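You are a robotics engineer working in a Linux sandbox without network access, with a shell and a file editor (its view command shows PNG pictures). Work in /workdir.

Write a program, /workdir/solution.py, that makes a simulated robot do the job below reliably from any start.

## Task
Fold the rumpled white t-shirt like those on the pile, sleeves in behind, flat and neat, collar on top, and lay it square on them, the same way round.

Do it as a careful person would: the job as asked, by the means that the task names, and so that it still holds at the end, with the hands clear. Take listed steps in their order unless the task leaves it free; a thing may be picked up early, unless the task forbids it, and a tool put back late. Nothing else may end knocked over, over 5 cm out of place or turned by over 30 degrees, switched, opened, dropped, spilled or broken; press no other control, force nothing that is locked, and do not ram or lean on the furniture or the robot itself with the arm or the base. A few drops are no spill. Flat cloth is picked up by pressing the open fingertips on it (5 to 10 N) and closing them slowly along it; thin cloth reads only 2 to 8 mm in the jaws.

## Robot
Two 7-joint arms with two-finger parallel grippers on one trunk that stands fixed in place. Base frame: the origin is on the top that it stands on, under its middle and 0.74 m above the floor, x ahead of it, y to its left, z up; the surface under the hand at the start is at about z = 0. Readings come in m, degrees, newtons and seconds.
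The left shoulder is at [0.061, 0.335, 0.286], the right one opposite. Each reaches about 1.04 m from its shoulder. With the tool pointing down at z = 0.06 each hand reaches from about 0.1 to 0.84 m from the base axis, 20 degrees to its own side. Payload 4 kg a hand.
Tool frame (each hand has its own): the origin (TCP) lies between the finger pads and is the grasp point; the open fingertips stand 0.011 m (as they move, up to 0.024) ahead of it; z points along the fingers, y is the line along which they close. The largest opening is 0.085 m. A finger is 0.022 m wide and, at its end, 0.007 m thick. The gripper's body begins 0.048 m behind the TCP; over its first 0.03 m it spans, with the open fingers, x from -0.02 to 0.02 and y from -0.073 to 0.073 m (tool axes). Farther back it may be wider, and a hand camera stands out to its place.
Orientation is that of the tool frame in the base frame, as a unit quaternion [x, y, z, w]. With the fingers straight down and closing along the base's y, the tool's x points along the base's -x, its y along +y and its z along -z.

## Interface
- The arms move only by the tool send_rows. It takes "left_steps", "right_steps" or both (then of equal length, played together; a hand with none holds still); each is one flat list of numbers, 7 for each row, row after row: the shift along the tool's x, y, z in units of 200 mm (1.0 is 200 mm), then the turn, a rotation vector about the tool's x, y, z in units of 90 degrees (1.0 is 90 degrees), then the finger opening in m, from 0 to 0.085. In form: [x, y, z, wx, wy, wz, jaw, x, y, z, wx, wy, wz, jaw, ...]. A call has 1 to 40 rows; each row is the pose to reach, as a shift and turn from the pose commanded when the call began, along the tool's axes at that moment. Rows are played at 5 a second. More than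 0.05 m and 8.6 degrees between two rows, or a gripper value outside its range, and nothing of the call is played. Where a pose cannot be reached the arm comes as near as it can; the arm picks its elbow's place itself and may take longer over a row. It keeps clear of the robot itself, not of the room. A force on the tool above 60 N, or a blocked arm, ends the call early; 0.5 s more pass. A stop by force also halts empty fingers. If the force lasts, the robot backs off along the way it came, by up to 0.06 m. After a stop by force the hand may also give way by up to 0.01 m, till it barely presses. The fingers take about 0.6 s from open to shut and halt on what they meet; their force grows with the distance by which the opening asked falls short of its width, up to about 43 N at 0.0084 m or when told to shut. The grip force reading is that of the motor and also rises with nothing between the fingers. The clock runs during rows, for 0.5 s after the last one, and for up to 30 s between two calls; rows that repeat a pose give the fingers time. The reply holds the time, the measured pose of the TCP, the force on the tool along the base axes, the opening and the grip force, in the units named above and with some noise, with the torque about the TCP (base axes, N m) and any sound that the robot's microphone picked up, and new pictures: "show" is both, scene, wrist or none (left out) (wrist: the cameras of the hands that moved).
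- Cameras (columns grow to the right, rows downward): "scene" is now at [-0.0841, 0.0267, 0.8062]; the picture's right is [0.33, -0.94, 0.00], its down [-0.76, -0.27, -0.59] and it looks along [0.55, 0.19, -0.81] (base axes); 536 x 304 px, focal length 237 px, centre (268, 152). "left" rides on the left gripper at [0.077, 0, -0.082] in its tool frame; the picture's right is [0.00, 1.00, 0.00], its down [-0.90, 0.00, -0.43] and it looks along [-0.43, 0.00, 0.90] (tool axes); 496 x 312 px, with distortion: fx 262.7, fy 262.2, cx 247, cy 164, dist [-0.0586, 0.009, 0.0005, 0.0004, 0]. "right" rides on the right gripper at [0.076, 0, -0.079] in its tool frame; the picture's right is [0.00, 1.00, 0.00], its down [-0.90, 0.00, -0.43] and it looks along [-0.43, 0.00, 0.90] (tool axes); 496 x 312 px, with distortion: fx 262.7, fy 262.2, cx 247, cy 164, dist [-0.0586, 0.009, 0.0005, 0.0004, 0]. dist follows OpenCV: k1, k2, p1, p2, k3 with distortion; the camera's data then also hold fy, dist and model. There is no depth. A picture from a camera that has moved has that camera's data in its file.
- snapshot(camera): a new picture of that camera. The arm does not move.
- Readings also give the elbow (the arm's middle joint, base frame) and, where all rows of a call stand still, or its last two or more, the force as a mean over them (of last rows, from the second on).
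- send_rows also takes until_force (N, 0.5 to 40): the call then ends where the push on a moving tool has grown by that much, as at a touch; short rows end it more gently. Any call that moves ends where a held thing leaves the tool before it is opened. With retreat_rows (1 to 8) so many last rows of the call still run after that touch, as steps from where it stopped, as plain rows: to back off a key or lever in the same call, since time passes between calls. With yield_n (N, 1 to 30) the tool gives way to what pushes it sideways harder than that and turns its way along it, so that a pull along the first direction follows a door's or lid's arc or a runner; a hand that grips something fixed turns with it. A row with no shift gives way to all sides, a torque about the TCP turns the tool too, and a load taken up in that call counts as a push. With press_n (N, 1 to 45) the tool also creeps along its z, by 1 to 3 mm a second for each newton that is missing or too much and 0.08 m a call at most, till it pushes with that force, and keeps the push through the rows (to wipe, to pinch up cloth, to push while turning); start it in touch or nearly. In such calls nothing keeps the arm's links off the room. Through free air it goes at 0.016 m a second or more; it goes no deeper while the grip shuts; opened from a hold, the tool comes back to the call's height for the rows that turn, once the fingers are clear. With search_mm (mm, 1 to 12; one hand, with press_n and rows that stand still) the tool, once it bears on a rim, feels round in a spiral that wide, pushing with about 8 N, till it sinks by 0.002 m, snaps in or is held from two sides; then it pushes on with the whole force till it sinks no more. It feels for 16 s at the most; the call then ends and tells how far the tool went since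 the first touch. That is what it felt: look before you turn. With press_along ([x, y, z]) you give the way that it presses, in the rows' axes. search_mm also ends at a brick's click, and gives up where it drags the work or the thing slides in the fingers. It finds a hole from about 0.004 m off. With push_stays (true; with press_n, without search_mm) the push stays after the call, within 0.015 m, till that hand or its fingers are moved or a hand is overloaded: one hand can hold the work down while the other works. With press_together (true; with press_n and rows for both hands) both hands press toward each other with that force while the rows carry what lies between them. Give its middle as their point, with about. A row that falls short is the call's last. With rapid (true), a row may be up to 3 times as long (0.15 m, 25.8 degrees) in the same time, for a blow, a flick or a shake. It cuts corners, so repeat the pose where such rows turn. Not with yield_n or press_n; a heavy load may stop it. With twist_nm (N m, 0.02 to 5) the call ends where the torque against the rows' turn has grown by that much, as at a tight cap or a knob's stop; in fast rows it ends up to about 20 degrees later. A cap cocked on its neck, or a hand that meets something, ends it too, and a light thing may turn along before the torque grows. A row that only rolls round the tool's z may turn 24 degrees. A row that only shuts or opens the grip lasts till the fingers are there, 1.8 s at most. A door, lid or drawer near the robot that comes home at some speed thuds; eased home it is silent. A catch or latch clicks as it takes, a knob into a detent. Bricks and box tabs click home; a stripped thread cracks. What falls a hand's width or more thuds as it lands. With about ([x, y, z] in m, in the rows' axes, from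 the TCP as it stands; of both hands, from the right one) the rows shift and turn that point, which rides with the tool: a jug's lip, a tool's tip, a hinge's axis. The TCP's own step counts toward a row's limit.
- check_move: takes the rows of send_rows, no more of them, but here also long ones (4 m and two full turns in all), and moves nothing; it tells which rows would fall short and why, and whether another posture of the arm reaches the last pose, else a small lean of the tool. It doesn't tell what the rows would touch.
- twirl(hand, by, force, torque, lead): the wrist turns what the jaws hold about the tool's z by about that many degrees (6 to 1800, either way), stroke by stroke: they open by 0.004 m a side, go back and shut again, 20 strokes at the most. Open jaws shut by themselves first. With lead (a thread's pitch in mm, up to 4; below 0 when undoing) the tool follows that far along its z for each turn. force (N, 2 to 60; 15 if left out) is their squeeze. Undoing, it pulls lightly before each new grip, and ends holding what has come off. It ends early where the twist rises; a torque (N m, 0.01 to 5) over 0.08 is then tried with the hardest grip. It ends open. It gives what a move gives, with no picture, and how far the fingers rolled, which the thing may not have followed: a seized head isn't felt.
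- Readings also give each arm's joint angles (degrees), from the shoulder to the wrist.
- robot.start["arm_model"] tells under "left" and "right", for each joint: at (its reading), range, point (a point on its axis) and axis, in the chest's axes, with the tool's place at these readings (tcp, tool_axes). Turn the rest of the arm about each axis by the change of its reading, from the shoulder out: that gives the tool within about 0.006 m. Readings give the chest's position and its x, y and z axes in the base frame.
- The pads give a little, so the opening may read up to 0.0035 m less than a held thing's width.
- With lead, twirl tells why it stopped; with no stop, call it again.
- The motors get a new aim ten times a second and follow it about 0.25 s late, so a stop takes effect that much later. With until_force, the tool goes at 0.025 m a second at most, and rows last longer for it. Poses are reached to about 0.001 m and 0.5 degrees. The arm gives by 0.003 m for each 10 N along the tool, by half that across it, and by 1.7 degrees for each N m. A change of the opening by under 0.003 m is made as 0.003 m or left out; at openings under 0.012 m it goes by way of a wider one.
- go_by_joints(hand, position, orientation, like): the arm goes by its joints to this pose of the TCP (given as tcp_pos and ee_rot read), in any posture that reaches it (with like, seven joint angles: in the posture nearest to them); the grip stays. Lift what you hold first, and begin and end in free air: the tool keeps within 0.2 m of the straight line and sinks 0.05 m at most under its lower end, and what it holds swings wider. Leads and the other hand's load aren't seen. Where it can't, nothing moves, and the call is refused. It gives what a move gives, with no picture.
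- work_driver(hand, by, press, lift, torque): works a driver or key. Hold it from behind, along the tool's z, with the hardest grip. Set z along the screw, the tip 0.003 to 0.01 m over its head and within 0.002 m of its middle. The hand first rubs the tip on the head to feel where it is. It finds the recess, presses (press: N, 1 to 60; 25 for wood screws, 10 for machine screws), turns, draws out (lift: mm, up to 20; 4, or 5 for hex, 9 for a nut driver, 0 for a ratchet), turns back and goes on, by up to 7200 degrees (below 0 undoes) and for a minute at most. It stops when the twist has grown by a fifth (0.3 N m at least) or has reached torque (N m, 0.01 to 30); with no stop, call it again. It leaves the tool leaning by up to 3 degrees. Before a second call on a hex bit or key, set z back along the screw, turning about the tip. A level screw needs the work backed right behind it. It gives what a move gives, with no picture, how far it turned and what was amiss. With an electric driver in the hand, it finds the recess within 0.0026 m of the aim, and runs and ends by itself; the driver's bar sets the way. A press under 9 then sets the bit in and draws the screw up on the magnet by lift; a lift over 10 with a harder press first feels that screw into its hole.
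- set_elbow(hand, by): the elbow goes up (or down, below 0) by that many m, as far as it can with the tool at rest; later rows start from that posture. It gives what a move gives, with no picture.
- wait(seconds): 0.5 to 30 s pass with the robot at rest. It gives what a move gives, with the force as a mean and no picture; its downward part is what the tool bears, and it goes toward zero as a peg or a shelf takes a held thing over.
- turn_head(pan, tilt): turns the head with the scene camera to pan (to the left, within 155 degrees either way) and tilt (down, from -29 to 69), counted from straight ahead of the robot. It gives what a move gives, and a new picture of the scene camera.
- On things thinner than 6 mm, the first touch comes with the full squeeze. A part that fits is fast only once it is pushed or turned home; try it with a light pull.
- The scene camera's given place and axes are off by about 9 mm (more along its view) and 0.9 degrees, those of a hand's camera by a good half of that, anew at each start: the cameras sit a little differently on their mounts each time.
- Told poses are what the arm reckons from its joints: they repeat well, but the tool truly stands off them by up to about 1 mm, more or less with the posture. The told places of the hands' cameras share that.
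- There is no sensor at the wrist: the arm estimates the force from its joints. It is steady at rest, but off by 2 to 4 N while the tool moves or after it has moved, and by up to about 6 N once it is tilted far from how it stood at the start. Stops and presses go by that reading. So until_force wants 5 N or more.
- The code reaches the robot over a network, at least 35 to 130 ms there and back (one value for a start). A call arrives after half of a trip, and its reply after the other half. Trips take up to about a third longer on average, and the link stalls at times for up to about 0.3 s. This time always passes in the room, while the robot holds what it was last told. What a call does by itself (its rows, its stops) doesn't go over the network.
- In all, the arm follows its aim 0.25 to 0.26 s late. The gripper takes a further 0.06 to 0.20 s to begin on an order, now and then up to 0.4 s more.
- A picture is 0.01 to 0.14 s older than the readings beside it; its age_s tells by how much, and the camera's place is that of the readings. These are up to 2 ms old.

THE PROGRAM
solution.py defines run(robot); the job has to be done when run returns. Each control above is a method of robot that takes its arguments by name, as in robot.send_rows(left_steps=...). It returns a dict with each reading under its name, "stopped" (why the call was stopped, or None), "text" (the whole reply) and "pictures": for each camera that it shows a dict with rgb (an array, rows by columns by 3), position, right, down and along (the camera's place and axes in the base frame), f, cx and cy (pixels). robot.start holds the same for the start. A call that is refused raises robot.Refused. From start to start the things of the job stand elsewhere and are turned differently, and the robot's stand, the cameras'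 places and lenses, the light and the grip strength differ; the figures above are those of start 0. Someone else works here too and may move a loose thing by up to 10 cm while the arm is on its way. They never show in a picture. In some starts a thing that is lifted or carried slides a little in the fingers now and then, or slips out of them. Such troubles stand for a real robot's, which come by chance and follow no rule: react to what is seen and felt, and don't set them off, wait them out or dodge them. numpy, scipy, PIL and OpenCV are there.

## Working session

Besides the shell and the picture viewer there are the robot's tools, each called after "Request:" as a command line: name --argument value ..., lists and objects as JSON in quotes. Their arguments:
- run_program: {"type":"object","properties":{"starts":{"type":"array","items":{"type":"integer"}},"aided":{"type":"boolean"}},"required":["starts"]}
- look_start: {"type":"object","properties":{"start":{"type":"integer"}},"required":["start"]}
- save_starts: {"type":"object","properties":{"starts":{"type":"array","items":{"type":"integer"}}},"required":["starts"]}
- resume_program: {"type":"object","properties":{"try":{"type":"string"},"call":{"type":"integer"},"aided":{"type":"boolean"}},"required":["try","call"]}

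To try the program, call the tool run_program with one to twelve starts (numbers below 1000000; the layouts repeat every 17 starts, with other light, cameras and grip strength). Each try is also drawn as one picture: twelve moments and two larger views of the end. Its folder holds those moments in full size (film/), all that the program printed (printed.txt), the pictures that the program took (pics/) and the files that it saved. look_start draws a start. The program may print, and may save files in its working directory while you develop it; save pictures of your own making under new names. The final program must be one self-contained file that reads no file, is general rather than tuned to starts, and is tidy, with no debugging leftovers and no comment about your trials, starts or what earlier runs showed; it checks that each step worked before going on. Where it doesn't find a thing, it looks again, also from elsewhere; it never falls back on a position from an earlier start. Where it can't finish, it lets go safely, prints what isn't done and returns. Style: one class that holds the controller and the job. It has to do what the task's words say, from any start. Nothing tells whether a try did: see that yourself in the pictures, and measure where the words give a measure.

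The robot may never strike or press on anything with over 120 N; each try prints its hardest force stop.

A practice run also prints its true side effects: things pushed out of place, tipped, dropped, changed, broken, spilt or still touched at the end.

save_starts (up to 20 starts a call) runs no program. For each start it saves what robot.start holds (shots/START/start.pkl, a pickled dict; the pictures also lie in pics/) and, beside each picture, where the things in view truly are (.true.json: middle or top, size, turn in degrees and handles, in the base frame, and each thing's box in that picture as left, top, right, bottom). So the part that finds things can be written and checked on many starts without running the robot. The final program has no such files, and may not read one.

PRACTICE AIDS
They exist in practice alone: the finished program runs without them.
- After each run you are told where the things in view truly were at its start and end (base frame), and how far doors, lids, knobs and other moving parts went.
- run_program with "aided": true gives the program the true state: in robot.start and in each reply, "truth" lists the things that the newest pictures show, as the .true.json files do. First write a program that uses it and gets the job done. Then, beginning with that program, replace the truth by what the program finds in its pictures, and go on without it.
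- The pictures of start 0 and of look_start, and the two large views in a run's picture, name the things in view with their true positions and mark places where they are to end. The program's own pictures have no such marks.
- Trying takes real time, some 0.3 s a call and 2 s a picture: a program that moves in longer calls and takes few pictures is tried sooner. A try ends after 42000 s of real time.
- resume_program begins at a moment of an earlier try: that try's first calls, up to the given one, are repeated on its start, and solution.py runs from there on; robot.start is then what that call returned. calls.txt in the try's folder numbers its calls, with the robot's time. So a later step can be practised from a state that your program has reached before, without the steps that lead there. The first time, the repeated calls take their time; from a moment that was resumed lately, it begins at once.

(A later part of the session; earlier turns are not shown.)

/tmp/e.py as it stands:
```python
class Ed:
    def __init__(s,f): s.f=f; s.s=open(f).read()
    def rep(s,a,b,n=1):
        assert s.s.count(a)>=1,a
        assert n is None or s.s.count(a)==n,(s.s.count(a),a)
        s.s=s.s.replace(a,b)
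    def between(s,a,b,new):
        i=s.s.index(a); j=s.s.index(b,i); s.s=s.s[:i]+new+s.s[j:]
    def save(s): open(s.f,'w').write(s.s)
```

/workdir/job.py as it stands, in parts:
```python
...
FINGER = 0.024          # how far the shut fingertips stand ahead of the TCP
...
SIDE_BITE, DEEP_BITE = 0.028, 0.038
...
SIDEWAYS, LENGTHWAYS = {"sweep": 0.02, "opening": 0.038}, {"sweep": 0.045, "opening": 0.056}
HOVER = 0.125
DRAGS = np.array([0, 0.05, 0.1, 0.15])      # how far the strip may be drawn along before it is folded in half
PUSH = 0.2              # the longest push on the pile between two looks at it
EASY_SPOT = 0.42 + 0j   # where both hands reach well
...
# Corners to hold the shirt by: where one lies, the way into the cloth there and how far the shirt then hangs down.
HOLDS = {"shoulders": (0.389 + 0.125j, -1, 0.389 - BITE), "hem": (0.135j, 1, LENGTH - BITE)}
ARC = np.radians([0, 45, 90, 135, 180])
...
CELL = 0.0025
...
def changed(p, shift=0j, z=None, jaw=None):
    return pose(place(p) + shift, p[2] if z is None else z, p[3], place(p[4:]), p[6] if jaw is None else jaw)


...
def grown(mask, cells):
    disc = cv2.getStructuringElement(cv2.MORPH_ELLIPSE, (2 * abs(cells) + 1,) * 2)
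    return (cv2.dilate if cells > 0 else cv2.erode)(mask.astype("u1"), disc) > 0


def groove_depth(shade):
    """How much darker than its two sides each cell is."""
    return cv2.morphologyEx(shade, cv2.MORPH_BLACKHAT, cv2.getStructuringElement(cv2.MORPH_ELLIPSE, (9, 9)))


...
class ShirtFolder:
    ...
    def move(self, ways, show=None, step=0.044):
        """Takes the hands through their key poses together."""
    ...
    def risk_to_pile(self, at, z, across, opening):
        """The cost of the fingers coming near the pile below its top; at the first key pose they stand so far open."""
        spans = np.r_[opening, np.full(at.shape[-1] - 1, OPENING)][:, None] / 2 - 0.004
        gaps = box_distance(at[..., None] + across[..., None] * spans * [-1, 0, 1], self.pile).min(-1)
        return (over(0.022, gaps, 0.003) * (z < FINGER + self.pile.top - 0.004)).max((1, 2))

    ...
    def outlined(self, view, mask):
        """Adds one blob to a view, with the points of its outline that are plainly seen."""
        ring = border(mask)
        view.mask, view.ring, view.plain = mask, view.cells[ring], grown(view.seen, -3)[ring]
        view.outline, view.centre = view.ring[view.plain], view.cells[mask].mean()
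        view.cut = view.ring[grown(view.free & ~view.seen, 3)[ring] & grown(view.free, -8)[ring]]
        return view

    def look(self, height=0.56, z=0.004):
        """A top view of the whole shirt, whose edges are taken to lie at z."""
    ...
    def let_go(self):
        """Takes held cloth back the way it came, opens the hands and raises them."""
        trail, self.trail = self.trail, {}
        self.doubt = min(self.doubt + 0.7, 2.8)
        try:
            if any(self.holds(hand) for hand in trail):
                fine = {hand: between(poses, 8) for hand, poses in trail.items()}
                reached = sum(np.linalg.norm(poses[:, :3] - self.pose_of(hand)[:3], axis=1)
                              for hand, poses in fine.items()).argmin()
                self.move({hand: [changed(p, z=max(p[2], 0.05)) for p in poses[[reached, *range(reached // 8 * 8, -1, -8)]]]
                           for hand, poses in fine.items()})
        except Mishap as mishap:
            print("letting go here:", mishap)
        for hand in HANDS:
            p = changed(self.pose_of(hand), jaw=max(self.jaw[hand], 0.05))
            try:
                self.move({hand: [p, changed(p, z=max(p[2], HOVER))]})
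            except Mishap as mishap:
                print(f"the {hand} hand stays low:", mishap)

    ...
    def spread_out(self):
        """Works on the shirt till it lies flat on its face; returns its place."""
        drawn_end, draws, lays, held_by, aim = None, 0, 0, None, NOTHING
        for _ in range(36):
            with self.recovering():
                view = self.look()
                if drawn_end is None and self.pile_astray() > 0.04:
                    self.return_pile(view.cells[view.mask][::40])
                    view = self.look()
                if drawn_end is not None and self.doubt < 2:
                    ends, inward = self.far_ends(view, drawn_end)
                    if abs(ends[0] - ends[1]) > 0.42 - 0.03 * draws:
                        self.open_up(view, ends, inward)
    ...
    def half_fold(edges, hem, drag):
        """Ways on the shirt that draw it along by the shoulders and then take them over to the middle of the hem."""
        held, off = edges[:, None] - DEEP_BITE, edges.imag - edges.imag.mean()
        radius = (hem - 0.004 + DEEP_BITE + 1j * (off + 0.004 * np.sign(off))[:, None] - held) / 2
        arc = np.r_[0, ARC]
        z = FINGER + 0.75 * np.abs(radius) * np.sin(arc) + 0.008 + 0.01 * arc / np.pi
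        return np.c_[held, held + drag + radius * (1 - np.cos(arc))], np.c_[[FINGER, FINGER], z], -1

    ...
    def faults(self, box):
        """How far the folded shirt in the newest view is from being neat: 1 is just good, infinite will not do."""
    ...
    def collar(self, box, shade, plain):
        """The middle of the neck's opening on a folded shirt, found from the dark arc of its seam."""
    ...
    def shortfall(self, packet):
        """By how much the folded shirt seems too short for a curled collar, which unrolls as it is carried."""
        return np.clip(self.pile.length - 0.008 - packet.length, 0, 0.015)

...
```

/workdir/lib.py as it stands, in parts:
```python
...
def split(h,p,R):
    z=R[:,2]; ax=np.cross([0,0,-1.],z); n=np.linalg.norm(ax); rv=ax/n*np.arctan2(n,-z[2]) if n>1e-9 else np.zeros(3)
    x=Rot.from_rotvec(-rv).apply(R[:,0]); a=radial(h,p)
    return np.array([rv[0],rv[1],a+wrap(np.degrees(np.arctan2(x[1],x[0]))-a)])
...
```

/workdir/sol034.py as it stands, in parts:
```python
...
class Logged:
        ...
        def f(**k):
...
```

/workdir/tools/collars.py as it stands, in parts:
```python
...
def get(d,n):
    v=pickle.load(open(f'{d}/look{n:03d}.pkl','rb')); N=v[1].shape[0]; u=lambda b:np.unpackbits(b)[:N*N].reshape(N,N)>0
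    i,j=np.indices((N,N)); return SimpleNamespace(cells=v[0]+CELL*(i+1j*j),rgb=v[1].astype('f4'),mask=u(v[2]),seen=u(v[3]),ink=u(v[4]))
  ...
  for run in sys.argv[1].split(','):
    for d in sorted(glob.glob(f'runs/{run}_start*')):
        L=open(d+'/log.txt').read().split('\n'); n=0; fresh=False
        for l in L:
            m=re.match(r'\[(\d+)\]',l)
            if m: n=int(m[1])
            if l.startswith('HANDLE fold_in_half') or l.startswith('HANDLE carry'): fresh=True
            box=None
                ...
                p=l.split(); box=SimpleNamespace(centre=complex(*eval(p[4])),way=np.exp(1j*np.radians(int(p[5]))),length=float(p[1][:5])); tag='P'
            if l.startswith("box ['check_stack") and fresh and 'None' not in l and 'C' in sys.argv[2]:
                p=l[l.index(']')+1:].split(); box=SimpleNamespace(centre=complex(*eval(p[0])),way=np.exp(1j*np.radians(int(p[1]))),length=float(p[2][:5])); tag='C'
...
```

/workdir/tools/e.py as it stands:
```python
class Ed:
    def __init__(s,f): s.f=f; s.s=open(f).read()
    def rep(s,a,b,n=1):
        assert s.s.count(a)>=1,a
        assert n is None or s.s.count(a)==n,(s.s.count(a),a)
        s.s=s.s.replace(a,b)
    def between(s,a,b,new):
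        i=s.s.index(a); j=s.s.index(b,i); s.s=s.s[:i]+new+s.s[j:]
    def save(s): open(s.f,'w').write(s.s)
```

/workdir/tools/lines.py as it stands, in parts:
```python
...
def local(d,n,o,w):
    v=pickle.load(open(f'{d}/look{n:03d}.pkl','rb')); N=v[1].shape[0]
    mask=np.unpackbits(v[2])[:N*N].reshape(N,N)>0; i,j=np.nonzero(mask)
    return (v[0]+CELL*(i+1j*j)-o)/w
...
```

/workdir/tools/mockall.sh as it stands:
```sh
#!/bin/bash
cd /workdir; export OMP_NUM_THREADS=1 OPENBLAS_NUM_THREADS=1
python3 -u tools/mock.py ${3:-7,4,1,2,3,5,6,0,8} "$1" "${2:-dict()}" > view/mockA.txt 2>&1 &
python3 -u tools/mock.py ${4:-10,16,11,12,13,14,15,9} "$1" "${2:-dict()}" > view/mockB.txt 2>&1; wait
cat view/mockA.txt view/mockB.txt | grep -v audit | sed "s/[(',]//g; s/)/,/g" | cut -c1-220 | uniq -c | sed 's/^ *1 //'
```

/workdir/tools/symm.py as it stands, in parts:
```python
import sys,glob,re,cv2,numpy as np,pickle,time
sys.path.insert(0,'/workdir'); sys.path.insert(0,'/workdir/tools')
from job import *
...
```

```bash
cd /workdir && sed -n 1400,1795p job.py
```

```text
        """The points of the hem and of the sleeve, toward its shoulder, that lie well beyond a fold line."""
        local = (view.cells - shirt.origin) / shirt.way
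        hidden = ~view.seen & grown(view.mask, 14) & (np.abs(local.imag) < min(shirt.reach[side], HALF_WIDTH))
        local, edges = local[view.mask | hidden & (self.pattern_distance(local) < 0)], []
        hem, local = local.real[np.abs(local.imag) < line].min(), local[side * local.imag > line + 0.018]
        for part in (local[np.abs(local.real - hem - 0.03) < 0.012], local[local.real > 0.2]):
            if len(part) > 15:
                score = side * part.imag + 0.25 * part.real
                outer = np.sort(part.real[score > np.percentile(score, 99) - 0.02])
                along = outer[len(outer) // 2]
                edges.append(along + 1j * side * np.percentile(side * part.imag[np.abs(part.real - along) < 0.012], 98))
        return np.array(edges)

    def refit(self, view, shirt, folded):
        """The place of a shirt and how far its sides reach, after the named side, if any, has been folded in."""
        def distance(at, reach):
            one, other = (reach if side == folded else shirt.reach[side] for side in (1, -1))
            return np.max([self.pattern_distance(at), at.imag - one, -at.imag - other], axis=0)

        fits = []
        for reach in (self.pile.width / 2, HALF_WIDTH + 0.05):
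            origin = view.centre - shirt.way * self.pattern_cells[distance(self.pattern_cells, reach) < 0].mean()
            fits.append(self.fitted(view, distance, [origin.real, origin.imag, np.angle(shirt.way), reach]))
        fit = min(fits, key=lambda one: one.miss - 0.03 * one.match)
        if fit.match < 0.78:
            raise Misshapen("the shirt lost its shape")
        if abs(fit.origin - shirt.origin) < 0.014 and abs(np.angle(fit.way / shirt.way)) < 0.065:
            fit.origin, fit.way = shirt.origin, shirt.way
        fit.reach = {side: fit.rest[0] if side == folded else shirt.reach[side] for side in (1, -1)}
        return fit

    @staticmethod
    def toward_neck(view, shirt):
        """The way from the middle of a flat shirt's hem to its neck, whose notch shows in the outline."""
        local, misses = (view.outline - shirt.origin) / shirt.way, {}
        for across in np.linspace(-0.02, 0.02, 41):
            near = local[(local.real > 0.36) & (np.abs(local.imag - across) < 0.095)] - 1j * across
            if len(near) < 45:
                return shirt.way
            miss = near.real - np.interp(np.abs(near.imag), NECK.imag, NECK.real)
            misses[across] = np.std(miss - np.polyval(np.polyfit(near.imag, miss, 1), near.imag)) + 0.04 * abs(across)
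        return shirt.way * unit(LENGTH + 1j * min(misses, key=misses.get))

    def fold_sides(self, shirt):
        """Folds one side and then the other onto the back, till nothing sticks out."""
        line, folds, view, side = self.pile.width / 2 - 0.0045, 0, self.view, 0
        shirt.way, shirt.reach = self.toward_neck(view, shirt), {1: 1.0, -1: 1.0}
        sides = sorted((1, -1), key=lambda s: box_distance(shirt.origin + shirt.way * (MIDDLE + 0.2j * s), self.pile))
        for _ in range(10):
            with self.recovering():
                if view is None:
                    view = self.look()
                    shirt = self.refit(view, shirt, side)
                seen, view = view, None
                for side in sides:
                    edges = self.sticking_out(seen, shirt, side, line + 0.008 * (folds > 1))
                    if len(edges):
                        break
                else:
                    return shirt
                if folds == 5:
                    break
                for some in (edges, edges[-1:]):
                    choice = self.plan_fold(shirt, *self.side_fold(some, side, line, folds > 0), **SIDEWAYS)
                    if choice.cost <= FEASIBLE and self.doubt < 2:
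                        break
                self.handle(choice, opening=SIDEWAYS["opening"], parting=OPENING)
                folds += 1
        raise Misshapen("the sides do not stay folded")

    def plan_half_fold(self, shirt, edges, hem):
        """The best way to fold the strip in half, with the tools upright but for a small tilt toward the hem."""
        options = []
        for drag, later in zip(DRAGS, self.dragging_cost(shirt.origin + shirt.way * hem, shirt.way, DRAGS)):
            for leans, extra in ((FINE_LEANS - 0.12j, 0), (FINE_LEANS, 3), (LOW_LEANS - 0.06j, 6)):
                choice = self.plan_fold(shirt, *self.half_fold(edges, hem, drag), leans=leans, **LENGTHWAYS)
                choice.total, choice.drag = choice.total + extra + later, drag
                options.append(choice)
        return min(options, key=lambda option: option.total)

    def fold_in_half(self, shirt):
        """Folds the collar end of the strip over to the hem; returns the way to the packet's open end."""
        view, strip_area = self.view, self.view.mask.sum()
        for _ in range(5):
            with self.recovering():
                if view is None:
                    view = self.look()
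                    if view.mask.sum() < 0.7 * strip_area:
                        return -shirt.way
                    shirt = self.refit(view, shirt, 0)
                seen, view = view, None
                local = (seen.cells[seen.mask] - shirt.origin) / shirt.way
                hem, collar = np.percentile(local.real, [0.5, 99.8])
                hem_span, span = (np.percentile(local.imag[np.abs(local.real - end) < 0.06], [2, 98]) for end in (hem, collar))
                edges = [self.edge_near(seen, shirt.origin + shirt.way * (collar + 1j * across), -shirt.way)
                         for across in span + [0.015, -0.015]]
                if None in edges:
                    break
                choice = self.plan_half_fold(shirt, (np.array(edges) - shirt.origin) / shirt.way, hem + 1j * hem_span.mean())
                self.handle(choice, opening=LENGTHWAYS["opening"])
                self.last_seen = shirt.origin + shirt.way * (LENGTH / 4 + choice.drag)
                return -shirt.way
        raise Misshapen("the shirt could not be folded in half")

    # ---------------------------------------------------------------- stacking

    def map_pushes(self):
        """Places for the pile, its own first, with the costs of laying the shirt on it there and of pushes between them."""
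        if self.pushes is None:
            pile = self.home or self.pile
            spots = np.array(sorted(pile.centre + pile.way * grid(0, 0.52, 0.04).ravel(), key=lambda s: abs(s - pile.centre)))
            room = self.room(spots[:, None] + pile.way * rim_of(pile), False).min(1)
            spots = spots[(room >= min(room[0], 0.035)) & (spots.real >= min(spots[0].real, 0.2))]
            shifts, graphs = spots - spots[:, None], np.full((2, len(spots), len(spots)), np.inf)
            halfway = np.array([np.abs((spot + spots)[:, None] / 2 - spots).argmin(1) for spot in spots])
            for loaded, quarter, hand in product((0, 1), range(4), HANDS):
                inward = pile.way * 1j ** quarter
                behind = spots - inward * ((pile.width if quarter % 2 else pile.length) / 2 + 0.03)
                ways = np.broadcast_arrays(behind[:, None, None], [0.17, 0.019], -1j * inward)
                cost = self.rehearse(self.easiest_poses(*ways, (hand,), PUSH_LEANS[loaded])[1], (hand,), 2)[0]
                cost = np.maximum(np.maximum(cost, cost[:, None]), cost[halfway])
                graphs[loaded] = np.minimum(graphs[loaded], self.push_cost(shifts / inward, cost))
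            at = spots[:, None, None] + pile.way * (np.array([[0.068j], [-0.068j]]) + [-0.145, 0.065])
            laying = self.plan(at, pile.top + np.array([0.25, 0.04]), -pile.way, 0.018, hover=0.18).cost
            self.pushes = spots, laying, graphs
        return self.pushes

    @staticmethod
    def push_cost(shift, strain):
        """The cost of a push by so much along and across the normal of the pushed side."""
        slant = np.abs(np.angle(shift))
        return (2 + 5 * np.abs(shift) + 6 * slant ** 2 + over(slant, 0.47, 0.06) + over(np.abs(shift), PUSH, 0.005)
                + strain + over(strain, 0.7 * FEASIBLE, 1))

    def blocking(self, cloth, spots):
        """The cost of cloth with these points being in the pile's way, for each of the pile's places."""
        gaps = box_distance(cloth[..., None] - (spots - self.pile.centre), self.pile).min(-2, initial=1)
        return over(0.045, gaps, 0.006) * (np.abs(spots - self.pile.centre) > 0.03)

    def places_for_pile(self, cloth=NOTHING):
        """Where to have the pile when the shirt is laid on it, with the cost of that and of sliding it there and home."""
        spots, laying, (bare, loaded) = self.map_pushes()
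        there = dijkstra(bare + self.blocking(cloth, spots), indices=np.abs(spots - self.pile.centre).argmin())
        cost = laying + 0.25 * (there + dijkstra(loaded.T, indices=0))
        return spots[cost.argsort()], np.sort(cost)

    def plan_pushes(self, goals, way, cloth):
        """Plans to push the pile toward each goal with the sides of the open fingers, turning it toward a way."""
        pile = self.pile
        shifts = goals - pile.centre
        quarter = np.round(np.angle(shifts / pile.way) / (np.pi / 2))
        inward, depth = pile.way * 1j ** quarter, np.where(quarter % 2, pile.width, pile.length) / 2
        turn = np.clip(np.angle(way / pile.way), -0.08 - 1.5 * np.abs(shifts), 0.08 + 1.5 * np.abs(shifts))
        slant = np.clip(np.angle(shifts / inward) - turn / 2, -0.5, 0.5)
        ahead, aside = inward * np.exp(1j * (slant + turn / 2)), np.clip(-depth * np.tan(slant), -0.028, 0.028)
        touch = inward * (1j * aside - depth - 0.013)
        at = pile.centre + np.c_[touch - 0.028 * inward, touch, touch * np.exp(1j * turn) + ahead * dot(shifts, ahead)]
        bulge = -2.6 * aside        # the pile's sides are rounded, so off their middle they slant
        across = -1j * inward[:, None] * np.exp(1j * np.c_[bulge, bulge, bulge + turn])
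        plan = self.plan(at[:, None], 0.019, across[:, None], -0.02, PUSH_LEANS[int(self.loaded)], 0.17, 0.0)
        return plan, self.push_cost(shifts / inward, plan.cost) + over(0.06, np.abs(at[:, :1] - cloth).min(1, initial=1), 0.005)

    def push_pile(self, choice):
        pile = self.pile
        self.approach(choice, 0.085)
        hand, (_, behind, touch, end, back, lifted) = choice.hands[0], (changed(p, jaw=0.085) for p in choice.poses[0])
        self.move({hand: [behind]})
        self.home = self.home or SimpleNamespace(**vars(pile))
        try:
            self.move({hand: [touch, end, end]}, step=0.02)
        finally:
            pile.centre += place(self.pose_of(hand) - touch)
            self.folding_places = None
        self.move({hand: [back, lifted]})
        self.doubt = 0.0

    def slide_pile(self, goal, way, cloth):
        """Slides the pile round the cloth as near to a place as it can be pushed, looking at it after each push."""
        for tries in range(14):
            with self.recovering():
                self.pile_has_moved()
                pile, (spots, _, graphs) = self.pile, self.map_pushes()
                if max(abs(goal - pile.centre), 0.07 * abs(np.angle(pile.way / way))) < min(0.022 + 0.002 * tries, 0.034):
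                    return
                graph, blocked, off = graphs[int(self.loaded)], self.blocking(cloth, spots), np.abs(spots - pile.centre)
                near = (off > 0.018) & (off < PUSH + 0.03)
                plan, graph[off.argmin(), near] = self.plan_pushes(spots[near], way, cloth)
                onward = blocked + dijkstra((graph + blocked).T, indices=np.abs(spots - goal).argmin())
                choice = self.choose(plan, (graph[off.argmin()] + onward)[near] - plan.cost)
                if choice.total > 150:
                    return
                self.push_pile(choice)

    def pile_astray(self):
        """How far the pile is from where it stood before it was first pushed; its turn counts too."""
        home = self.home or self.pile
        return max(abs(self.pile.centre - home.centre), 0.09 * abs(np.angle(self.pile.way / home.way)))

    def return_pile(self, cloth=NOTHING):
        if self.pile_astray() > 0.025:
            self.slide_pile(self.home.centre, self.home.way, cloth)

    def packet(self, way):
        """Looks at the folded shirt; its way points to its open end, where the collar is."""
        view = self.look(0.42, 0.018)
        box = self.box_round(view, view.mask, way)
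        self.insist_on(self.faults(box), 0.3)
        return box

    def faults(self, box):
        """How far the folded shirt in the newest view is from being neat: 1 is just good, infinite will not do."""
        view, pile = self.view, self.pile
        local, ink = (view.cells - box.centre) / box.way, view.ink & grown(view.mask, -2)
        if ink.sum() * CELL ** 2 < 0.002:
            return {"front": np.inf}
        plain, shade = grown(view.mask, -3) & ~grown(ink, 2), np.log(view.rgb.max(-1) + 4)
        fine, coarse = (cv2.GaussianBlur(shade * plain, (0, 0), blur) / (cv2.GaussianBlur(plain.astype("f4"), (0, 0), blur) + 1e-4)
                        for blur in (1.3, 4))
        grooves = (groove_depth(np.where(plain, fine, coarse)) > 0.1) & plain & grown(view.mask, -5)
        off_collar = np.hypot((local.real - box.length / 2) / 0.085, local.imag / 0.08 * self.loaded) > 1
        length = box.length if self.loaded else box.length + 0.8 * self.shortfall(box)
        ring, bulges = (view.ring - box.centre) / box.way, []
        for outward, half in ((1j, box.length / 2), (-1j, box.length / 2), (-1, box.width / 2)):
            side = ring / outward
            side = side.real[(side.real > 0) & (np.abs(side.imag) < half - 0.035)]
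            bulges.append(np.ptp(np.percentile(side, [40, 98])) if len(side) else 1)
        collar = self.collar(box, shade, plain)
        return {"pleats": (grooves & off_collar).sum() * CELL ** 2 / (0.00008 if self.loaded else 0.0002),
                "bulges": max(bulges) / 0.014, "corners": (1 - box.fill) / 0.14,
                "middle": max(abs(np.percentile(local.imag[ink], [1, 99]).mean()), 0.9 * abs(collar.imag)) / 0.02,
                "collar": (box.length / 2 - collar.real - 0.03) / 0.022,
                "size": max(abs(length - pile.length - 0.002), abs(box.width - pile.width - 0.002)) / 0.024}

    def collar(self, box, shade, plain):
        """The middle of the neck's opening on a folded shirt, found from the dark arc of its seam."""
        dark = np.minimum(cv2.GaussianBlur(shade, (0, 0), 2.5) - cv2.GaussianBlur(shade, (0, 0), 0.8), 0.04) * plain
        low, across, half, deep, skew = (part[:, None] for part in combinations(
            box.length / 2 - np.arange(0.035, 0.1, CELL), np.arange(-0.045, 0.046, CELL),
            np.arange(0.046, 0.067, 0.005), [0.045, 0.06], np.exp([-0.2j, 0, 0.2j])))
        angles = np.linspace(-1.2, 1.2, 31)
        arcs = low + 1j * across + (deep * (1 - np.cos(angles)) + 1j * half * np.sin(angles)) * skew
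        best = sample(dark, self.view.cells, box.centre + box.way * arcs).mean(1).argmax()
        return (low + 1j * across + 0.03 * skew)[best, 0]

    def shortfall(self, packet):
        """By how much the folded shirt seems too short for a curled collar, which unrolls as it is carried."""
        return np.clip(self.pile.length - 0.008 - packet.length, 0, 0.015)

    def insist_on(self, faults, leniency):
        """Rejects the folded shirt for its worst fault, less readily with each round."""
        worst = max(faults, key=faults.get)
        if faults[worst] > 1 + leniency * self.round / (ROUNDS - self.round):
            raise Misshapen(f"the folded shirt is not neat ({worst})")

    def packet_grips(self, packet):
        """Where to pinch the open end of the folded shirt: deeper if its lower half is short, or has been missed."""
        bite = np.clip(2 * packet.length - 0.376, 0.052, 0.064) + 0.007 * self.misses
        return packet.length / 2 - bite + np.array([0.068j, -0.068j]), bite

    def plan_carrying(self, packet, centre, way, level):
        """Plans to lift the folded shirt by its open end and draw it down on a level at each place."""
        middle, lying, centre, way = np.broadcast_arrays(packet.centre, packet.way, centre, way)
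        grips = self.packet_grips(packet)[0]
        held, drop = middle[:, None] + lying[:, None] * grips, packet.length / 2 + grips[0].real
        end = centre + way * (grips[0].real + 0.01 - 0.7 * self.shortfall(packet))
        at, z, across = self.laying(held, -lying[:, None], held.mean(1) - 0.7 * drop * lying, end, way, way / lying,
                                    drop, 0.035, 0.004)
        z = z + [0, self.pile.top - 0.015, self.pile.top - 0.015, level + 0.005, level + 0.015, level + 0.012]
        first = FINE_LEANS - 0.19j if self.doubt < 0.5 else LOW_LEANS - 1j * min(0.26 - 0.09 * self.doubt, 0.19)
        return self.plan(at, z, across, 0.018, np.array([first] * 2 + [LOW_LEANS] * 7)[:, None], 0.18, opening=0.054)

    def stacking_cost(self, centre, way):
        """How hard it is to get folded shirts at these places onto the pile."""
        goals, costs = (part[:60] for part in self.places_for_pile())
        costs = costs + self.blocking(centre[:, None] + way[:, None] * rim_of(self.pile), goals)
        best = np.c_[costs.argmin(1), (costs + 12 * np.abs(goals - centre[:, None])).argmin(1)]
        packets = SimpleNamespace(centre=centre.repeat(2), way=way.repeat(2), length=self.pile.length)
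        carrying = self.plan_carrying(packets, goals[best.ravel()], self.pile.way, self.pile.top).cost
        return (np.take_along_axis(costs, best, 1) + carrying.reshape(-1, 2)).min(1)

    def carry(self, packet, choice):
        bite = self.packet_grips(packet)[1]
        self.handle(choice, 0.0003, bite, bite, 0.0052 * (self.misses < 2))

    def put_aside(self, packet):
        """Lays the folded shirt where it is easier to take to the pile from; returns the way to its open end."""
        centre, way, cost = self.placements(rim_of(packet), np.array([0.13, -0.1]), 12, 0.03)
        cost += np.minimum(self.stacking_cost(centre, way), 3 * FEASIBLE) + 2 * np.abs(np.angle(way / self.pile.way))
        choice = self.choose(self.plan_carrying(packet, centre, way, 0.0), cost + 2 * np.abs(centre - packet.centre))
        self.carry(packet, choice)
        self.last_seen = centre[choice.index]
        return way[choice.index]

    def stack(self, way):
        """Takes the folded shirt to the pile, which is first slid within reach of both hands if need be."""
        self.pile_has_moved()
        slides = asides = 0
        for _ in range(9):
            with self.recovering():
                packet = self.packet(way)
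                cloth = self.view.cells[self.view.mask][::20]
                centres, costs = self.places_for_pile(cloth)
                stays = np.abs(centres - self.pile.centre) == np.abs(centres - self.pile.centre).min()
                best = np.argsort(costs - 1e3 * stays)[:40]
                centres, costs = np.where(stays, self.pile.centre, centres)[best], (costs + 3 * slides * ~stays)[best]
                choice = self.choose(self.plan_carrying(packet, centres, self.pile.way, self.pile.top), 0.7 * costs)
                if choice.total > (1.5 + asides) * FEASIBLE or choice.cost > FEASIBLE:
                    if asides == 3:
                        break
                    way, asides = self.put_aside(packet), asides + 1
                elif choice.index:
                    self.slide_pile(centres[choice.index], self.pile.way, cloth)
                    slides += 1
                else:
                    self.carry(packet, choice)
                    self.loaded = True
                    return
        raise Misshapen("the folded shirt could not be taken to the pile")

    def check_stack(self):
        """Makes sure that the shirt lies neatly on the pile and sticks out nowhere."""
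        pile = self.pile
        for _ in range(4):
            with self.recovering():
                box = self.box_in_view(self.watch(pile.centre, 0.42), pile.centre, pile.top + 0.012, pile.way)
                if not box:
                    continue
                self.load_shift, self.load_turn = (box.centre - pile.centre) / pile.way, box.way / pile.way
                local = (self.view.cells[self.view.mask] - pile.centre) / pile.way
                ends = np.array([np.percentile(part, [0.3, 99.7]) for part in (local.real, local.imag)])
                beyond = ends * [-1, 1] + CELL - np.array([[pile.length], [pile.width]]) / 2
                return self.insist_on({**self.faults(box), "overhang": beyond.max() / 0.016}, 0.2)
        raise Misshapen("the shirt is not seen on the pile")

    def take_off(self):
        """Draws the shirt off the pile and onto the table."""
        for tries in range(6):
            with self.recovering():
                if tries == 3:
                    self.return_pile()
                self.pile_has_moved()
                beside = self.view.mask & (box_distance(self.view.cells, self.pile) > 0.04)
                if beside.sum() * CELL ** 2 < 0.015:
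                    inward = self.pile.way * np.array([1, 1j, -1, -1j])
                    self.draw_out(self.view, (self.pile.centre - 0.08 * inward, inward, np.zeros(4)),
                                  self.pile.top + 0.014 - 0.002 * tries)
                self.loaded, self.load_shift, self.load_turn = False, 0, 1
                return
        raise Stuck("the shirt lies on the pile, but not neatly")

    def survey(self):
        """Finds the table, the pile and the shirt, and makes sure of the cameras."""
        self.find_table()
        with self.recovering():
            self.check_walls()
        self.find_pile()
        for _ in range(3):
            with self.recovering():
                self.look()
                self.calibrate_cameras()
                self.pile_has_moved()
                self.feel_pile()
                self.pile = self.pile_in_view(self.watch(self.pile.centre, 0.42), self.pile.centre, self.pile.top) or self.pile
                return

    def fold_and_stack(self):
        """Does the job, and does it anew from the spreading on whenever the shirt turns out untidy."""
        for self.round in range(ROUNDS):
            self.misses, self.barred = 0, {hand: np.zeros((0, 3)) for hand in HANDS}
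            try:
                if self.loaded:
                    self.take_off()
                self.stack(self.fold_in_half(self.fold_sides(self.spread_out())))
                self.check_stack()
                if self.pile_astray() > 0.025:
                    self.return_pile()
                    self.check_stack()
                return
            except Misshapen as fault:
                print("not good enough:", fault)
        self.return_pile(NOTHING if self.loaded else self.look().outline)
        raise Stuck("the shirt could not be folded neatly")

    def run(self):
        try:
            self.survey()
            self.fold_and_stack()
            if self.pile_astray() > 0.045:
                raise Stuck("the pile could not be put back in its place")
        except (Stuck, Mishap) as problem:
            self.let_go()
            print("not done:", problem)


def run(robot):
    ShirtFolder(robot).run()
```

```bash
cd /workdir && cat > tools/symm2.py <<'EOF'
import sys,glob,re,cv2,numpy as np
sys.path.insert(0,'/workdir'); sys.path.insert(0,'/workdir/tools')
from job import *
from collars import get
j=ShirtFolder.__new__(ShirtFolder); j.pile=SimpleNamespace(length=0.219,width=0.185); T=[]
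for run in sys.argv[1].split(','):
    for d in sorted(glob.glob(f'runs/{run}_start*')):
        n=0; fresh=False
        for l in open(d+'/log.txt'):
            m=re.match(r'\[(\d+)\]',l)
            if m: n=int(m[1])
            if l.startswith('HANDLE carry'): fresh=True
            if l.startswith("box ['check_stack") and 'None' not in l:
                p=l[l.index(']')+1:].split(); box=SimpleNamespace(centre=complex(*eval(p[0])),way=np.exp(1j*np.radians(int(p[1]))),length=float(p[2][:5]),width=float(p[2][6:]),fill=float(p[6]))
                try: v=get(d,n)
                except Exception: continue
                v.free=v.seen; j.view=j.outlined(v,v.mask); j.loaded=True; f=j.faults(box); f.pop('shoulders',0)
                was=fresh; fresh=False
                if max(f.values())>1.15: continue
                ink=v.ink&grown(v.mask,-2); plain,shade=grown(v.mask,-3)&~grown(ink,2),np.log(v.rgb.max(-1)+4)
                c=j.collar(box,shade,plain); loc=(v.cells-box.centre)/box.way-c; out=[]
                for b0,th,er in ((1.0,0.12,-4),(1.3,0.1,-4),(1.3,0.1,-5),(1.3,0.09,-4),(1.3,0.08,-4)):
                    fine,coarse=(cv2.GaussianBlur(shade*plain,(0,0),b)/(cv2.GaussianBlur(plain.astype('f4'),(0,0),b)+1e-4) for b in (b0,4))
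                    g=groove_depth(np.where(plain,fine,coarse))*plain
                    sh=(np.abs(loc.imag)>0.062)&(loc.real>-0.04)&grown(v.mask,er)
                    out.append(((g>th)&sh).sum()*CELL**2*1e4)
                T.append((out,f'{d[5:]}@{n}',was,max(f.values())))
for t in sorted(T)[-16:]: print(np.round(t[0],2),t[1],'fresh' if t[2] else 'again',round(t[3],2))
print(len(T))
EOF
ls runs | sed 's/_start.*//' | uniq -c | tail -6; python3 tools/symm2.py 032,033,034
```

```text
      1 029
      1 030
      1 031
      1 032
     12 033
     12 034
[0.   0.   0.   0.   0.19] 033_start513@201 again 0.63
[0.   0.   0.   0.   0.25] 033_start522@197 again 0.74
[0.06 0.   0.   0.   0.06] 033_start513@185 fresh 0.57
[0.06 0.   0.   0.   0.06] 034_start540@592 fresh 0.45
[0.06 0.06 0.   0.06 0.31] 033_start514@392 fresh 0.79
[0.12 0.   0.   0.   0.12] 033_start518@247 fresh 0.74
[0.12 0.   0.   0.   0.38] 034_start541@186 fresh 0.71
[0.12 0.19 0.06 0.38 0.5 ] 034_start532@139 fresh 0.45
[0.19 0.   0.   0.12 0.19] 033_start514@128 fresh 1.12
[0.19 0.12 0.06 0.19 0.19] 033_start520@176 fresh 0.78
[0.19 0.12 0.12 0.19 0.31] 034_start534@772 fresh 0.71
[0.25 0.19 0.19 0.38 0.5 ] 034_start534@795 again 0.71
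[0.5  0.31 0.31 0.56 0.69] 033_start515@235 fresh 1.02
[0.81 0.75 0.75 1.   1.31] 034_start537@153 fresh 0.86
[1.12 1.06 1.06 1.12 1.25] 034_start528@525 again 0.71
[1.81 1.69 1.69 1.88 2.06] 034_start528@510 fresh 1.03
36
```

```bash
cd /workdir && cat > /tmp/ed1.py <<'EOF'
import sys; sys.path.insert(0,'tools')
from e import Ed
e=Ed('job.py')
e.rep("(z < FINGER + self.pile.top - 0.004)","(z < FINGER + self.pile.top + 0.003)")
e.rep('''                self.move({hand: [changed(p, z=max(p[2], 0.05)) for p in poses[[reached, *range(reached // 8 * 8, -1, -8)]]]
                           for hand, poses in fine.items()})
''','''                back, clear = [reached, *range(reached // 8 * 8, -1, -8)], self.pile.top + 0.05
                self.move({hand: [changed(p, z=max(p[2], clear)) for p in poses[back]] for hand, poses in fine.items()})
''')
e.rep("        for _ in range(36):\n","        for _ in range(60):\n")
e.rep("radius = (hem - 0.004 + DEEP_BITE","radius = (hem - 0.012 + DEEP_BITE")
e.rep("grips[0].real + 0.01 - 0.7 * self.shortfall(packet)","grips[0].real + 0.012 - 0.5 * self.shortfall(packet)")
e.rep("pile.centre, pile.top + 0.012, pile.way)","pile.centre, pile.top + SHIRT_TOP, pile.way)")
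e.rep("(box.length / 2 - collar.real - 0.03) / 0.022","(box.length / 2 - collar.real - 0.03) / 0.018")
e.rep('''        collar = self.collar(box, shade, plain)
        return {"pleats": (grooves & off_collar).sum() * CELL ** 2 / (0.00008 if self.loaded else 0.0002),
''','''        collar = self.collar(box, shade, plain)
        shoulders = (np.abs(local.imag - collar.imag) > 0.062) & (local.real > collar.real - 0.04) & self.loaded
        return {"pleats": (grooves & off_collar).sum() * CELL ** 2 / (0.00008 if self.loaded else 0.0002),
                "shoulders": (grooves & shoulders).sum() * CELL ** 2 / 0.00004,
''')
e.save()
EOF
python3 /tmp/ed1.py; sed -n 815,946p job.py
```

```text
    def box_round(view, mask, way=None):
        """The rectangle round a blob; its length runs the nearest to a given way."""
        points = view.cells[border(mask)]
        _, size, angle = cv2.minAreaRect(np.c_[points.real, points.imag].astype("f4"))
        along = np.exp(1j * np.radians(angle + (90 if size[1] > size[0] else 0)))
        along *= 1j ** np.round(np.angle((way or along) / along) / (np.pi / 2))
        slants = np.angle(((np.roll(points, 24) - points) / along) ** 4) / 4
        along *= np.exp(1j * np.append(slants[np.abs(slants) < 0.17], 0).mean())
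        local = view.cells[mask] / along
        ends = [np.percentile(part, [0.5, 99.5]) for part in (local.real, local.imag)]
        length, width = (np.ptp(end) + 2 * CELL for end in ends)
        return SimpleNamespace(centre=along * complex(ends[0].mean(), ends[1].mean()), way=along,
                               length=length, width=width, fill=mask.sum() * CELL ** 2 / (size[0] * size[1]))

    def find_pile(self):
        """Finds the pile's outline, height and collar side; its way points to the collar."""
        for spot in self.likely_places():
            with self.recovering():
                hand = self.watch(spot, 0.5)
                view = self.top_view(hand, grid(spot, 0.5), 0.03)
                boxes = [self.box_round(view, mask) for mask in self.blobs(view, 0.012)]
                for box in sorted(boxes, key=lambda b: -b.fill):
                    if box.fill > 0.8 and self.measure_pile(box.centre):
                        return
        raise Stuck("the pile of folded shirts was not found")

    def measure_pile(self, centre):
        """Measures what may be the pile, from above and from aside; returns whether it is."""
        hand = self.watch(centre, 0.42)
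        box, above = self.pile_in_view(hand, centre, 0.04), self.picture(hand)
        if box:
            aside = centre + 1j * unit(centre - BASE[hand]) * np.array([0.13, -0.13])
            self.watch(aside[np.abs(aside - 0.4).argmin()], 0.42, [hand])
            cells = grid(box.centre, 0.15)
            top = self.height_from(above, self.picture(hand), cells, box_distance(cells, box) < -0.025)
            box = top and self.pile_in_view(self.watch(box.centre, 0.42, [hand]), box.centre, top)
            self.pile = box or self.pile
        return bool(box)

    def feel_pile(self):
        """Touches the top of the pile to make sure of its height."""
        heights = self.pile.top + FINGER + np.array([0.025, -0.025])
        across = np.exp(1j * np.radians([0, 45, 90, 135]))[:, None, None]
        choice = self.choose(self.plan(self.pile.centre, heights, across, 0.0, hover=0.17, tip=0.0))
        self.approach(choice, 0.0)
        hand, (hover, above, below) = choice.hands[0], choice.poses[0, :3]
        self.move({hand: [above]})
        self.now = self.robot.send_rows(until_force=6, **self.steps_for(self.rows_through({hand: [below]}, 0.002)))
        touched, felt = self.now["stopped"], self.pose_of(hand)
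        self.move({hand: [above, hover]})
        if touched and felt[2] < above[2] - 0.005:
            self.pile.top = felt[2] - self.pinching(felt, 0, 0, 0)[2]

    def box_in_view(self, hand, centre, z, way=None):
        """The rectangle round the cloth near a place, pile and all; None if there is none."""
        view = self.top_view(hand, grid(centre, 0.35), z, with_pile=False)
        mask = min(self.blobs(view, 0.012), key=lambda m: abs(view.cells[m].mean() - centre), default=None)
        if mask is None or abs(view.cells[mask].mean() - centre) > 0.15:
            return None
        self.view, view.z, view.with_pile = self.outlined(view, mask), z, False
        return self.box_round(view, mask, way)

    def pile_in_view(self, hand, centre, top):
        box = self.box_in_view(hand, centre, top - 0.005)
        if not box or box.fill < 0.88 or not 0.14 < box.width < box.length < 0.35:
            return None
        ink = self.view.ink & grown(self.view.mask, -4)
        if ink.any() and dot(self.view.cells[ink].mean() - box.centre, box.way) > 0:
            box.way = -box.way
        box.top = top
        return box

    def pile_has_moved(self):
        """Measures the pile's place again."""
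        pile = self.pile
        centre, way = pile.centre, pile.way
        for _ in range(2):
            last = pile.centre
            box = self.box_in_view(self.watch(last, 0.42), last, pile.top + (0.01 if self.loaded else -0.005), pile.way)
            if box and max(abs(box.length - pile.length), abs(box.width - pile.width)) < 0.02 + 0.04 * self.loaded:
                pile.way = box.way / self.load_turn
                pile.centre = box.centre - pile.way * self.load_shift
            if abs(pile.centre - last) < 0.03:
                break
        moved = abs(pile.centre - centre) + 0.15 * abs(pile.way - way) > 0.015
        if moved:
            self.folding_places, self.pushes = None, self.pushes if self.home else None
        return moved

    def height_from(self, one, other, cells, mask):
        """The height at which two pictures of a level surface agree best; None if they agree at none."""
        heights, scores = np.arange(0.005, 0.15, 0.002), []
        for z in heights:
            a, b = (self.flattened(picture, cells, z)[0] for picture in (one, other))
            a, b = ((cv2.GaussianBlur(im, (0, 0), 1) / (cv2.GaussianBlur(im, (0, 0), 6) + 1))[mask] for im in (a, b))
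            scores.append(np.corrcoef(a.ravel(), b.ravel())[0, 1])
        return heights[np.argmax(scores)] if max(scores) > max(0.6, np.median(scores) + 0.2) else None

    def outlined(self, view, mask):
        """Adds one blob to a view, with the points of its outline that are plainly seen."""
        ring = border(mask)
        view.mask, view.ring, view.plain = mask, view.cells[ring], grown(view.seen, -3)[ring]
        view.outline, view.centre = view.ring[view.plain], view.cells[mask].mean()
        view.cut = view.ring[grown(view.free & ~view.seen, 3)[ring] & grown(view.free, -8)[ring]]
        return view

    def look(self, height=0.56, z=0.004):
        """A top view of the whole shirt, whose edges are taken to lie at z."""
        for spots in ([] if self.last_seen is None else [self.last_seen], self.likely_places()):
            for spot in spots:
                views, cells, target, view = [], grid(spot, 0.55), spot, None
                while len(views) < 3:
                    views.append(self.top_view(self.watch(target, height), cells, z))
                    if views[-1].vacated.sum() * CELL ** 2 > 0.002 and self.pile_has_moved():
                        raise Mishap("the pile has moved")
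                    whole = self.merged(views)
                    masks = self.blobs(whole, 0.008)
                    if not masks:
                        break
                    view = self.outlined(whole, masks[0])
                    if len(view.cut) < 8 and abs(view.centre - spot) < 0.12 + len(views) - 1:
                        break
                    target = view.centre
                    if len(view.cut) >= 8:
                        target = (view.cut[len(view.cut) // 4] + view.cut.mean()) / 2
                if view and len(view.outline) > 40:
                    self.view, self.last_seen, view.z, view.with_pile = view, view.centre, z, True
                    return view
        raise Stuck("the shirt was not found")

    # ------------------------------------------------------- reading the shirt
```

```bash
cd /workdir && cat > /tmp/ed2.py <<'EOF'
import sys; sys.path.insert(0,'tools')
from e import Ed
e=Ed('job.py')
e.rep("pile.top + SHIRT_TOP","pile.top + PACKET")
e.rep("pile.top + (0.01 if self.loaded else -0.005)","pile.top + (PACKET if self.loaded else -0.005)")
e.rep("self.look(0.42, 0.018)","self.look(0.42, PACKET)")
e.rep("HOVER = 0.125\n","HOVER = 0.125\nPACKET = 0.018          # how high the edges of the folded shirt lie over what bears it\n")
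e.save()
EOF
python3 /tmp/ed2.py; diff old_job10.py job.py | grep -c '^[<>]'; python3 -m pyflakes job.py 2>/dev/null; awk 'length>130' job.py | wc -l; bash tools/mockall.sh "[('D',1)]" "dict(fault=0)" 7,4,8,6,0 10,16,5,12,3
```

```text
23
1
costs [_out 0.5, n_up 5.6, _out 0.5, n_up 5.6, _out 0.7, n_up 11.9, down 6.1, down 9.2, down 9.2, down 9.2, down 9.2, ides 4.0, ides 0.6, half 6.7, arry 1035.6, arry 1462.4, arry 79.9, PUSH 0.1, PUSH 0.0, arry 1525.6, ar
== 7 D 1 cpu 206 sim 635 active 150 carries 20 max 10.6
      6    trying again: the arms cannot do that there
  File "/workdir/job.py" line 362 in move
    self.now = self.robot.send_rows**self.steps_forpart, **{"show": show} if show and last else {},,
               ~~~~~~~~~~~~~~~~~~~~^^^^^^^^^^^^^^^^^^^^^^^^^^^^^^^^^^^^^^^^^^^^^^^^^^^^^^^^^^^^^^^^^^^^^
  File "/workdir/dev.py" line 40 in f
    if s.dev.budget and n[time_s]>s.dev.budget or time.time,-s.dev.t0>s.dev.real_budget: raise TimeoutError
                                                                                            ^^^^^^^^^^^^^^^^^^
TimeoutError
      2 
costs [_out 1.8, n_up 6.7, _out 1.8, n_up 6.7, down 8.1, down 5.2, ides 3.1, ides 7.7, half 0.9, arry 2.6,]
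== 10 D 1 cpu 81 sim 352 active 104 carries 10 max 7.3
costs [_out 0.5, n_up 12.1, n_up 12.1, n_up 12.1, _out 1.1, n_up 6.1, down 7.5, ides 1.9, ides 3.9, half 0.9, arry 1.7,]
== 16 D 1 cpu 78 sim 303 active 78 carries 11 max 8.2
      3    trying again: the arms cannot do that there
costs [_out 0.3, n_up 0.5, down 7.6, down 4.6, ides 0.0, ides 5.4, half 5.1, arry 8.1,]
== 5 D 1 cpu 68 sim 278 active 79 carries 8 max 10.6
costs [_out 0.2, n_up 0.1, down 8.3, down 5.8, down 6.2, ides 2.8, ides 5.0, half 0.8, arry 2.6,]
== 12 D 1 cpu 80 sim 326 active 93 carries 9 max 8.8
costs [_out 0.1, n_up 0.1, down 0.6, down 1.7, ides 0.0, ides 0.0, half 1.6, PUSH 6.5, arry 2.1, PUSH 1.6,]
== 3 D 1 cpu 83 sim 351 active 75 carries 8 max 2.7
```

```bash
cd /workdir && cut -c1-900 view/mockA.txt | head -60; sed -n 1,200p tools/mock.py | cut -c1-220 | tail -70
```

```text
costs [('_out', '0.5'), ('n_up', '5.6'), ('_out', '0.5'), ('n_up', '5.6'), ('_out', '0.7'), ('n_up', '11.9'), ('down', '6.1'), ('down', '9.2'), ('down', '9.2'), ('down', '9.2'), ('down', '9.2'), ('ides', '4.0'), ('ides', '0.6'), ('half', '6.7'), ('arry', '1035.6'), ('arry', '1462.4'), ('arry', '79.9'), ('PUSH', '0.1'), ('PUSH', '0.0'), ('arry', '1525.6'), ('arry', '1027.4'), ('arry', '79.9')]
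== 7 D 1 cpu 206 sim 635 active 150 carries 20 max 10.6
      audit ['handle', 'open_up', 'spread_out']: left 1.9@34 right 10.0@11 clash 0.0@0 of 37
      audit ['handle', 'spread_out', 'fold_and_stack']: left 0.0@19 right 10.6@28 clash 3.5@6 of 42
      audit ['handle', 'spread_out', 'fold_and_stack']: left 0.1@9 right 10.6@28 clash 2.9@26 of 42
      audit ['handle', 'spread_out', 'fold_and_stack']: left 0.1@9 right 10.6@28 clash 2.9@26 of 42
      audit ['handle', 'spread_out', 'fold_and_stack']: left 0.1@9 right 10.6@28 clash 2.9@26 of 42
   trying again: the arms cannot do that there
   trying again: the arms cannot do that there
   trying again: the arms cannot do that there
   trying again: the arms cannot do that there
   trying again: the arms cannot do that there
   trying again: the arms cannot do that there
  File "/workdir/job.py", line 362, in move
    self.now = self.robot.send_rows(**self.steps_for(part), **({"show": show} if show and last else {}))
               ~~~~~~~~~~~~~~~~~~~~^^^^^^^^^^^^^^^^^^^^^^^^^^^^^^^^^^^^^^^^^^^^^^^^^^^^^^^^^^^^^^^^^^^^^
  File "/workdir/dev.py", line 40, in f
    if s.dev.budget and n['time_s']>s.dev.budget or time.time()-s.dev.t0>s.dev.real_budget: raise TimeoutError
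                                                                                            ^^^^^^^^^^^^^^^^^^
TimeoutError


class Refused(Exception): pass
class Mock:
    Refused=Refused
    def __init__(s,k):
        s.start=pickle.load(open(f'shots/{k}/start.pkl','rb')); s.s=dict(s.start); s.active=0
    def reply(s,show=()):
        d=dict(s.s); d['pictures']={}
        for h in show:
            R=Rotation.from_quat(d[h+'_ee_rot']); p=dict(s.start['pictures'][h])
            p.update(rgb=np.zeros((312,496,3),'u1')+np.array([200,166,125],'u1'),position=d[h+'_tcp_pos']+R.apply([0.077,0,-0.082]),right=R.apply([0,1,0]),down=R.apply([-0.902,0,-0.4315]),along=R.apply([-0.4315,0,0.902])
        return d
    def setq(s,h,q):
        P,_,T=s.dev.chain(h,q); s.s[h+'_joint angles']=np.degrees(q); s.s[h+'_tcp_pos']=P[7]; s.s[h+'_ee_rot']=Rotation.from_matrix(T).as_quat(); s.s[h+'_elbow']=P[3]
    def go_by_joints(s,hand,position,orientation,like):
        s.s['time_s']+=1+np.abs(np.array(like)-s.s[hand+'_joint angles']).max()/21.5; s.setq(hand,np.radians(like)); return s.reply()
    def check_move(s,**k):
        assert all(len(v)<=280 for v in k.values()); return {'text':'every row is in reach'}
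    def send_rows(s,show=None,**k):
        hs=[]
        for h in HANDS:
            if h+'_steps' not in k: continue
            r=np.array(k[h+'_steps']).reshape(-1,7); hs.append(h); assert 1<=len(r)<=40
            R=Rotation.from_quat(s.s[h+'_ee_rot']); P=np.vstack([np.zeros(3),r[:,:3]*0.2]); Q=Rotation.from_rotvec(np.vstack([np.zeros(3),r[:,3:6]*np.pi/2]))
            assert np.linalg.norm(np.diff(P,axis=0),axis=1).max()<0.05 and np.degrees((Q[:-1].inv()*Q[1:]).magnitude()).max()<8.6,'row too long'
            assert r[:,6].min()>=0 and r[:,6].max()<=0.085
            p0=np.array(s.s[h+'_tcp_pos'])
            ps=[ShirtFolder.pose_of(SimpleNamespace(now={h+'_tcp_pos':p0+R.apply(a),h+'_ee_rot':(R*q).as_quat()},jaw={h:0}),h) for a,q in zip(P[1:],Q[1:])]
            s.setq(h,s.dev.follow(h,np.radians(s.s[h+'_joint angles']),np.array(ps+ps[-1:]*2))[-1])
            s.s[h+'_grip_width']=max(r[-1,6],0.007); s.s[h+'_grip_force']=30
        s.s['time_s']+=len(r)*0.2+0.6
        if any(np.array(v)[6::7].min()==0 for v in k.values()): s.active+=len(r)*0.2+0.6
        return s.reply(hs if show else ())
class M(Dev):
    dry=mock=True; save=False
    fault=0
    def survey(s): pass
    def box_in_view(s,hand,centre,z,way=None):
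        cells=grid(centre,0.35); m=box_distance(cells,s.pile)<0
        v=SimpleNamespace(cells=cells,seen=m|True,free=m|True,z=z,with_pile=False,rgb=np.zeros(m.shape+(3,)),ink=m&False); s.view=s.outlined(v,m); s.piles.append(SimpleNamespace(**vars(s.pile)))
        return s.box_round(v,m,way)
def setup(k,**kw):
    r=Mock(k); d=M(r); r.dev=d; d.__dict__.update(kw); L=pickle.load(open('tools/layouts.pkl','rb'))[k]
    d.edges=list(L['edges']); d.pile=SimpleNamespace(**L['pile']); c=L['heap']; d.last_seen=c; d.piles=[]; d.strict=True
    d.fake=lambda at:((np.abs((at-c).real)<0.09)&(np.abs((at-c).imag)<0.1),at.real>9); return r,d
def plot(d,k,shapes):
    cells=grid(0.35,0.75,0.005); im=np.zeros(cells.shape+(3,),'u1')+60; im[d.room(cells)>0]=(200,166,125)
    for f,col in shapes:
        m=f(cells)[0]; im[m&~grown(m,-1)]=col
    for b in d.piles:
        m=box_distance(cells,b)<0; im[m&~grown(m,-1)]=(255,255,255)
    im=im[::-1,::-1].copy(); cv2.putText(im,k,(2,12),0,0.45,(255,255,0),1); return im
if __name__=='__main__':
    T=[]; ks=[int(x) for x in sys.argv[1].split(',')]
    for k in ks:
        for shape,face in eval(sys.argv[2]):
            r,d=setup(k,shape=shape,face=face,**(eval(sys.argv[3]) if len(sys.argv)>3 else {})); shapes=[]; orig=d.look
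            def look(*a):
                f=d.fake; m=f(grid(0.35,0.75,0.005)); shapes.append((lambda c,m=m:m,[(0,0,0),(0,0,255),(255,0,0),(0,120,0),(0,120,0),(0,120,0)][min(len(shapes),5)])); return orig(*a)
            d.look=look; d.real_budget=200; t=time.time(); b=io.StringIO()
            with contextlib.redirect_stdout(b):
                try: d.run()
                except Exception: print('TRACE',traceback.format_exc())
            open(f'view/mock{k}{shape}{face}.txt','w').write(b.getvalue())
            print('costs',__import__('re').findall(r'(?:HANDLE \w*?|)(\w{4}) (?:\S+ |)cost ([\d.]+)','\n'.join(l for l in b.getvalue().split('\n') if l[:4] in('HAND','PUSH')))); print(f'== {k} {shape} {face} cpu {time.ti
            for l in b.getvalue().split('\n'):
                if any(x in l for x in ('again','enough','not done')) or ('audit' in l and max(float(x.split('@')[0].split()[-1]) for x in __import__('re').findall(r' [\d.]+@',l))>7): print('  ',l)
            if 'TRACE' in b.getvalue(): print('\n'.join(b.getvalue().split('TRACE')[1].split('\n')[-9:])); sys.exit()
            T.append(plot(d,f'{k} {shape} {face}',shapes[:3]+shapes[-1:]))
    while len(T)%6: T.append(T[0]*0)
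    cv2.imwrite(f'view/m{ks[0]}.png',np.vstack([np.hstack(T[i:i+6]) for i in range(0,len(T),6)])[...,::-1])
```

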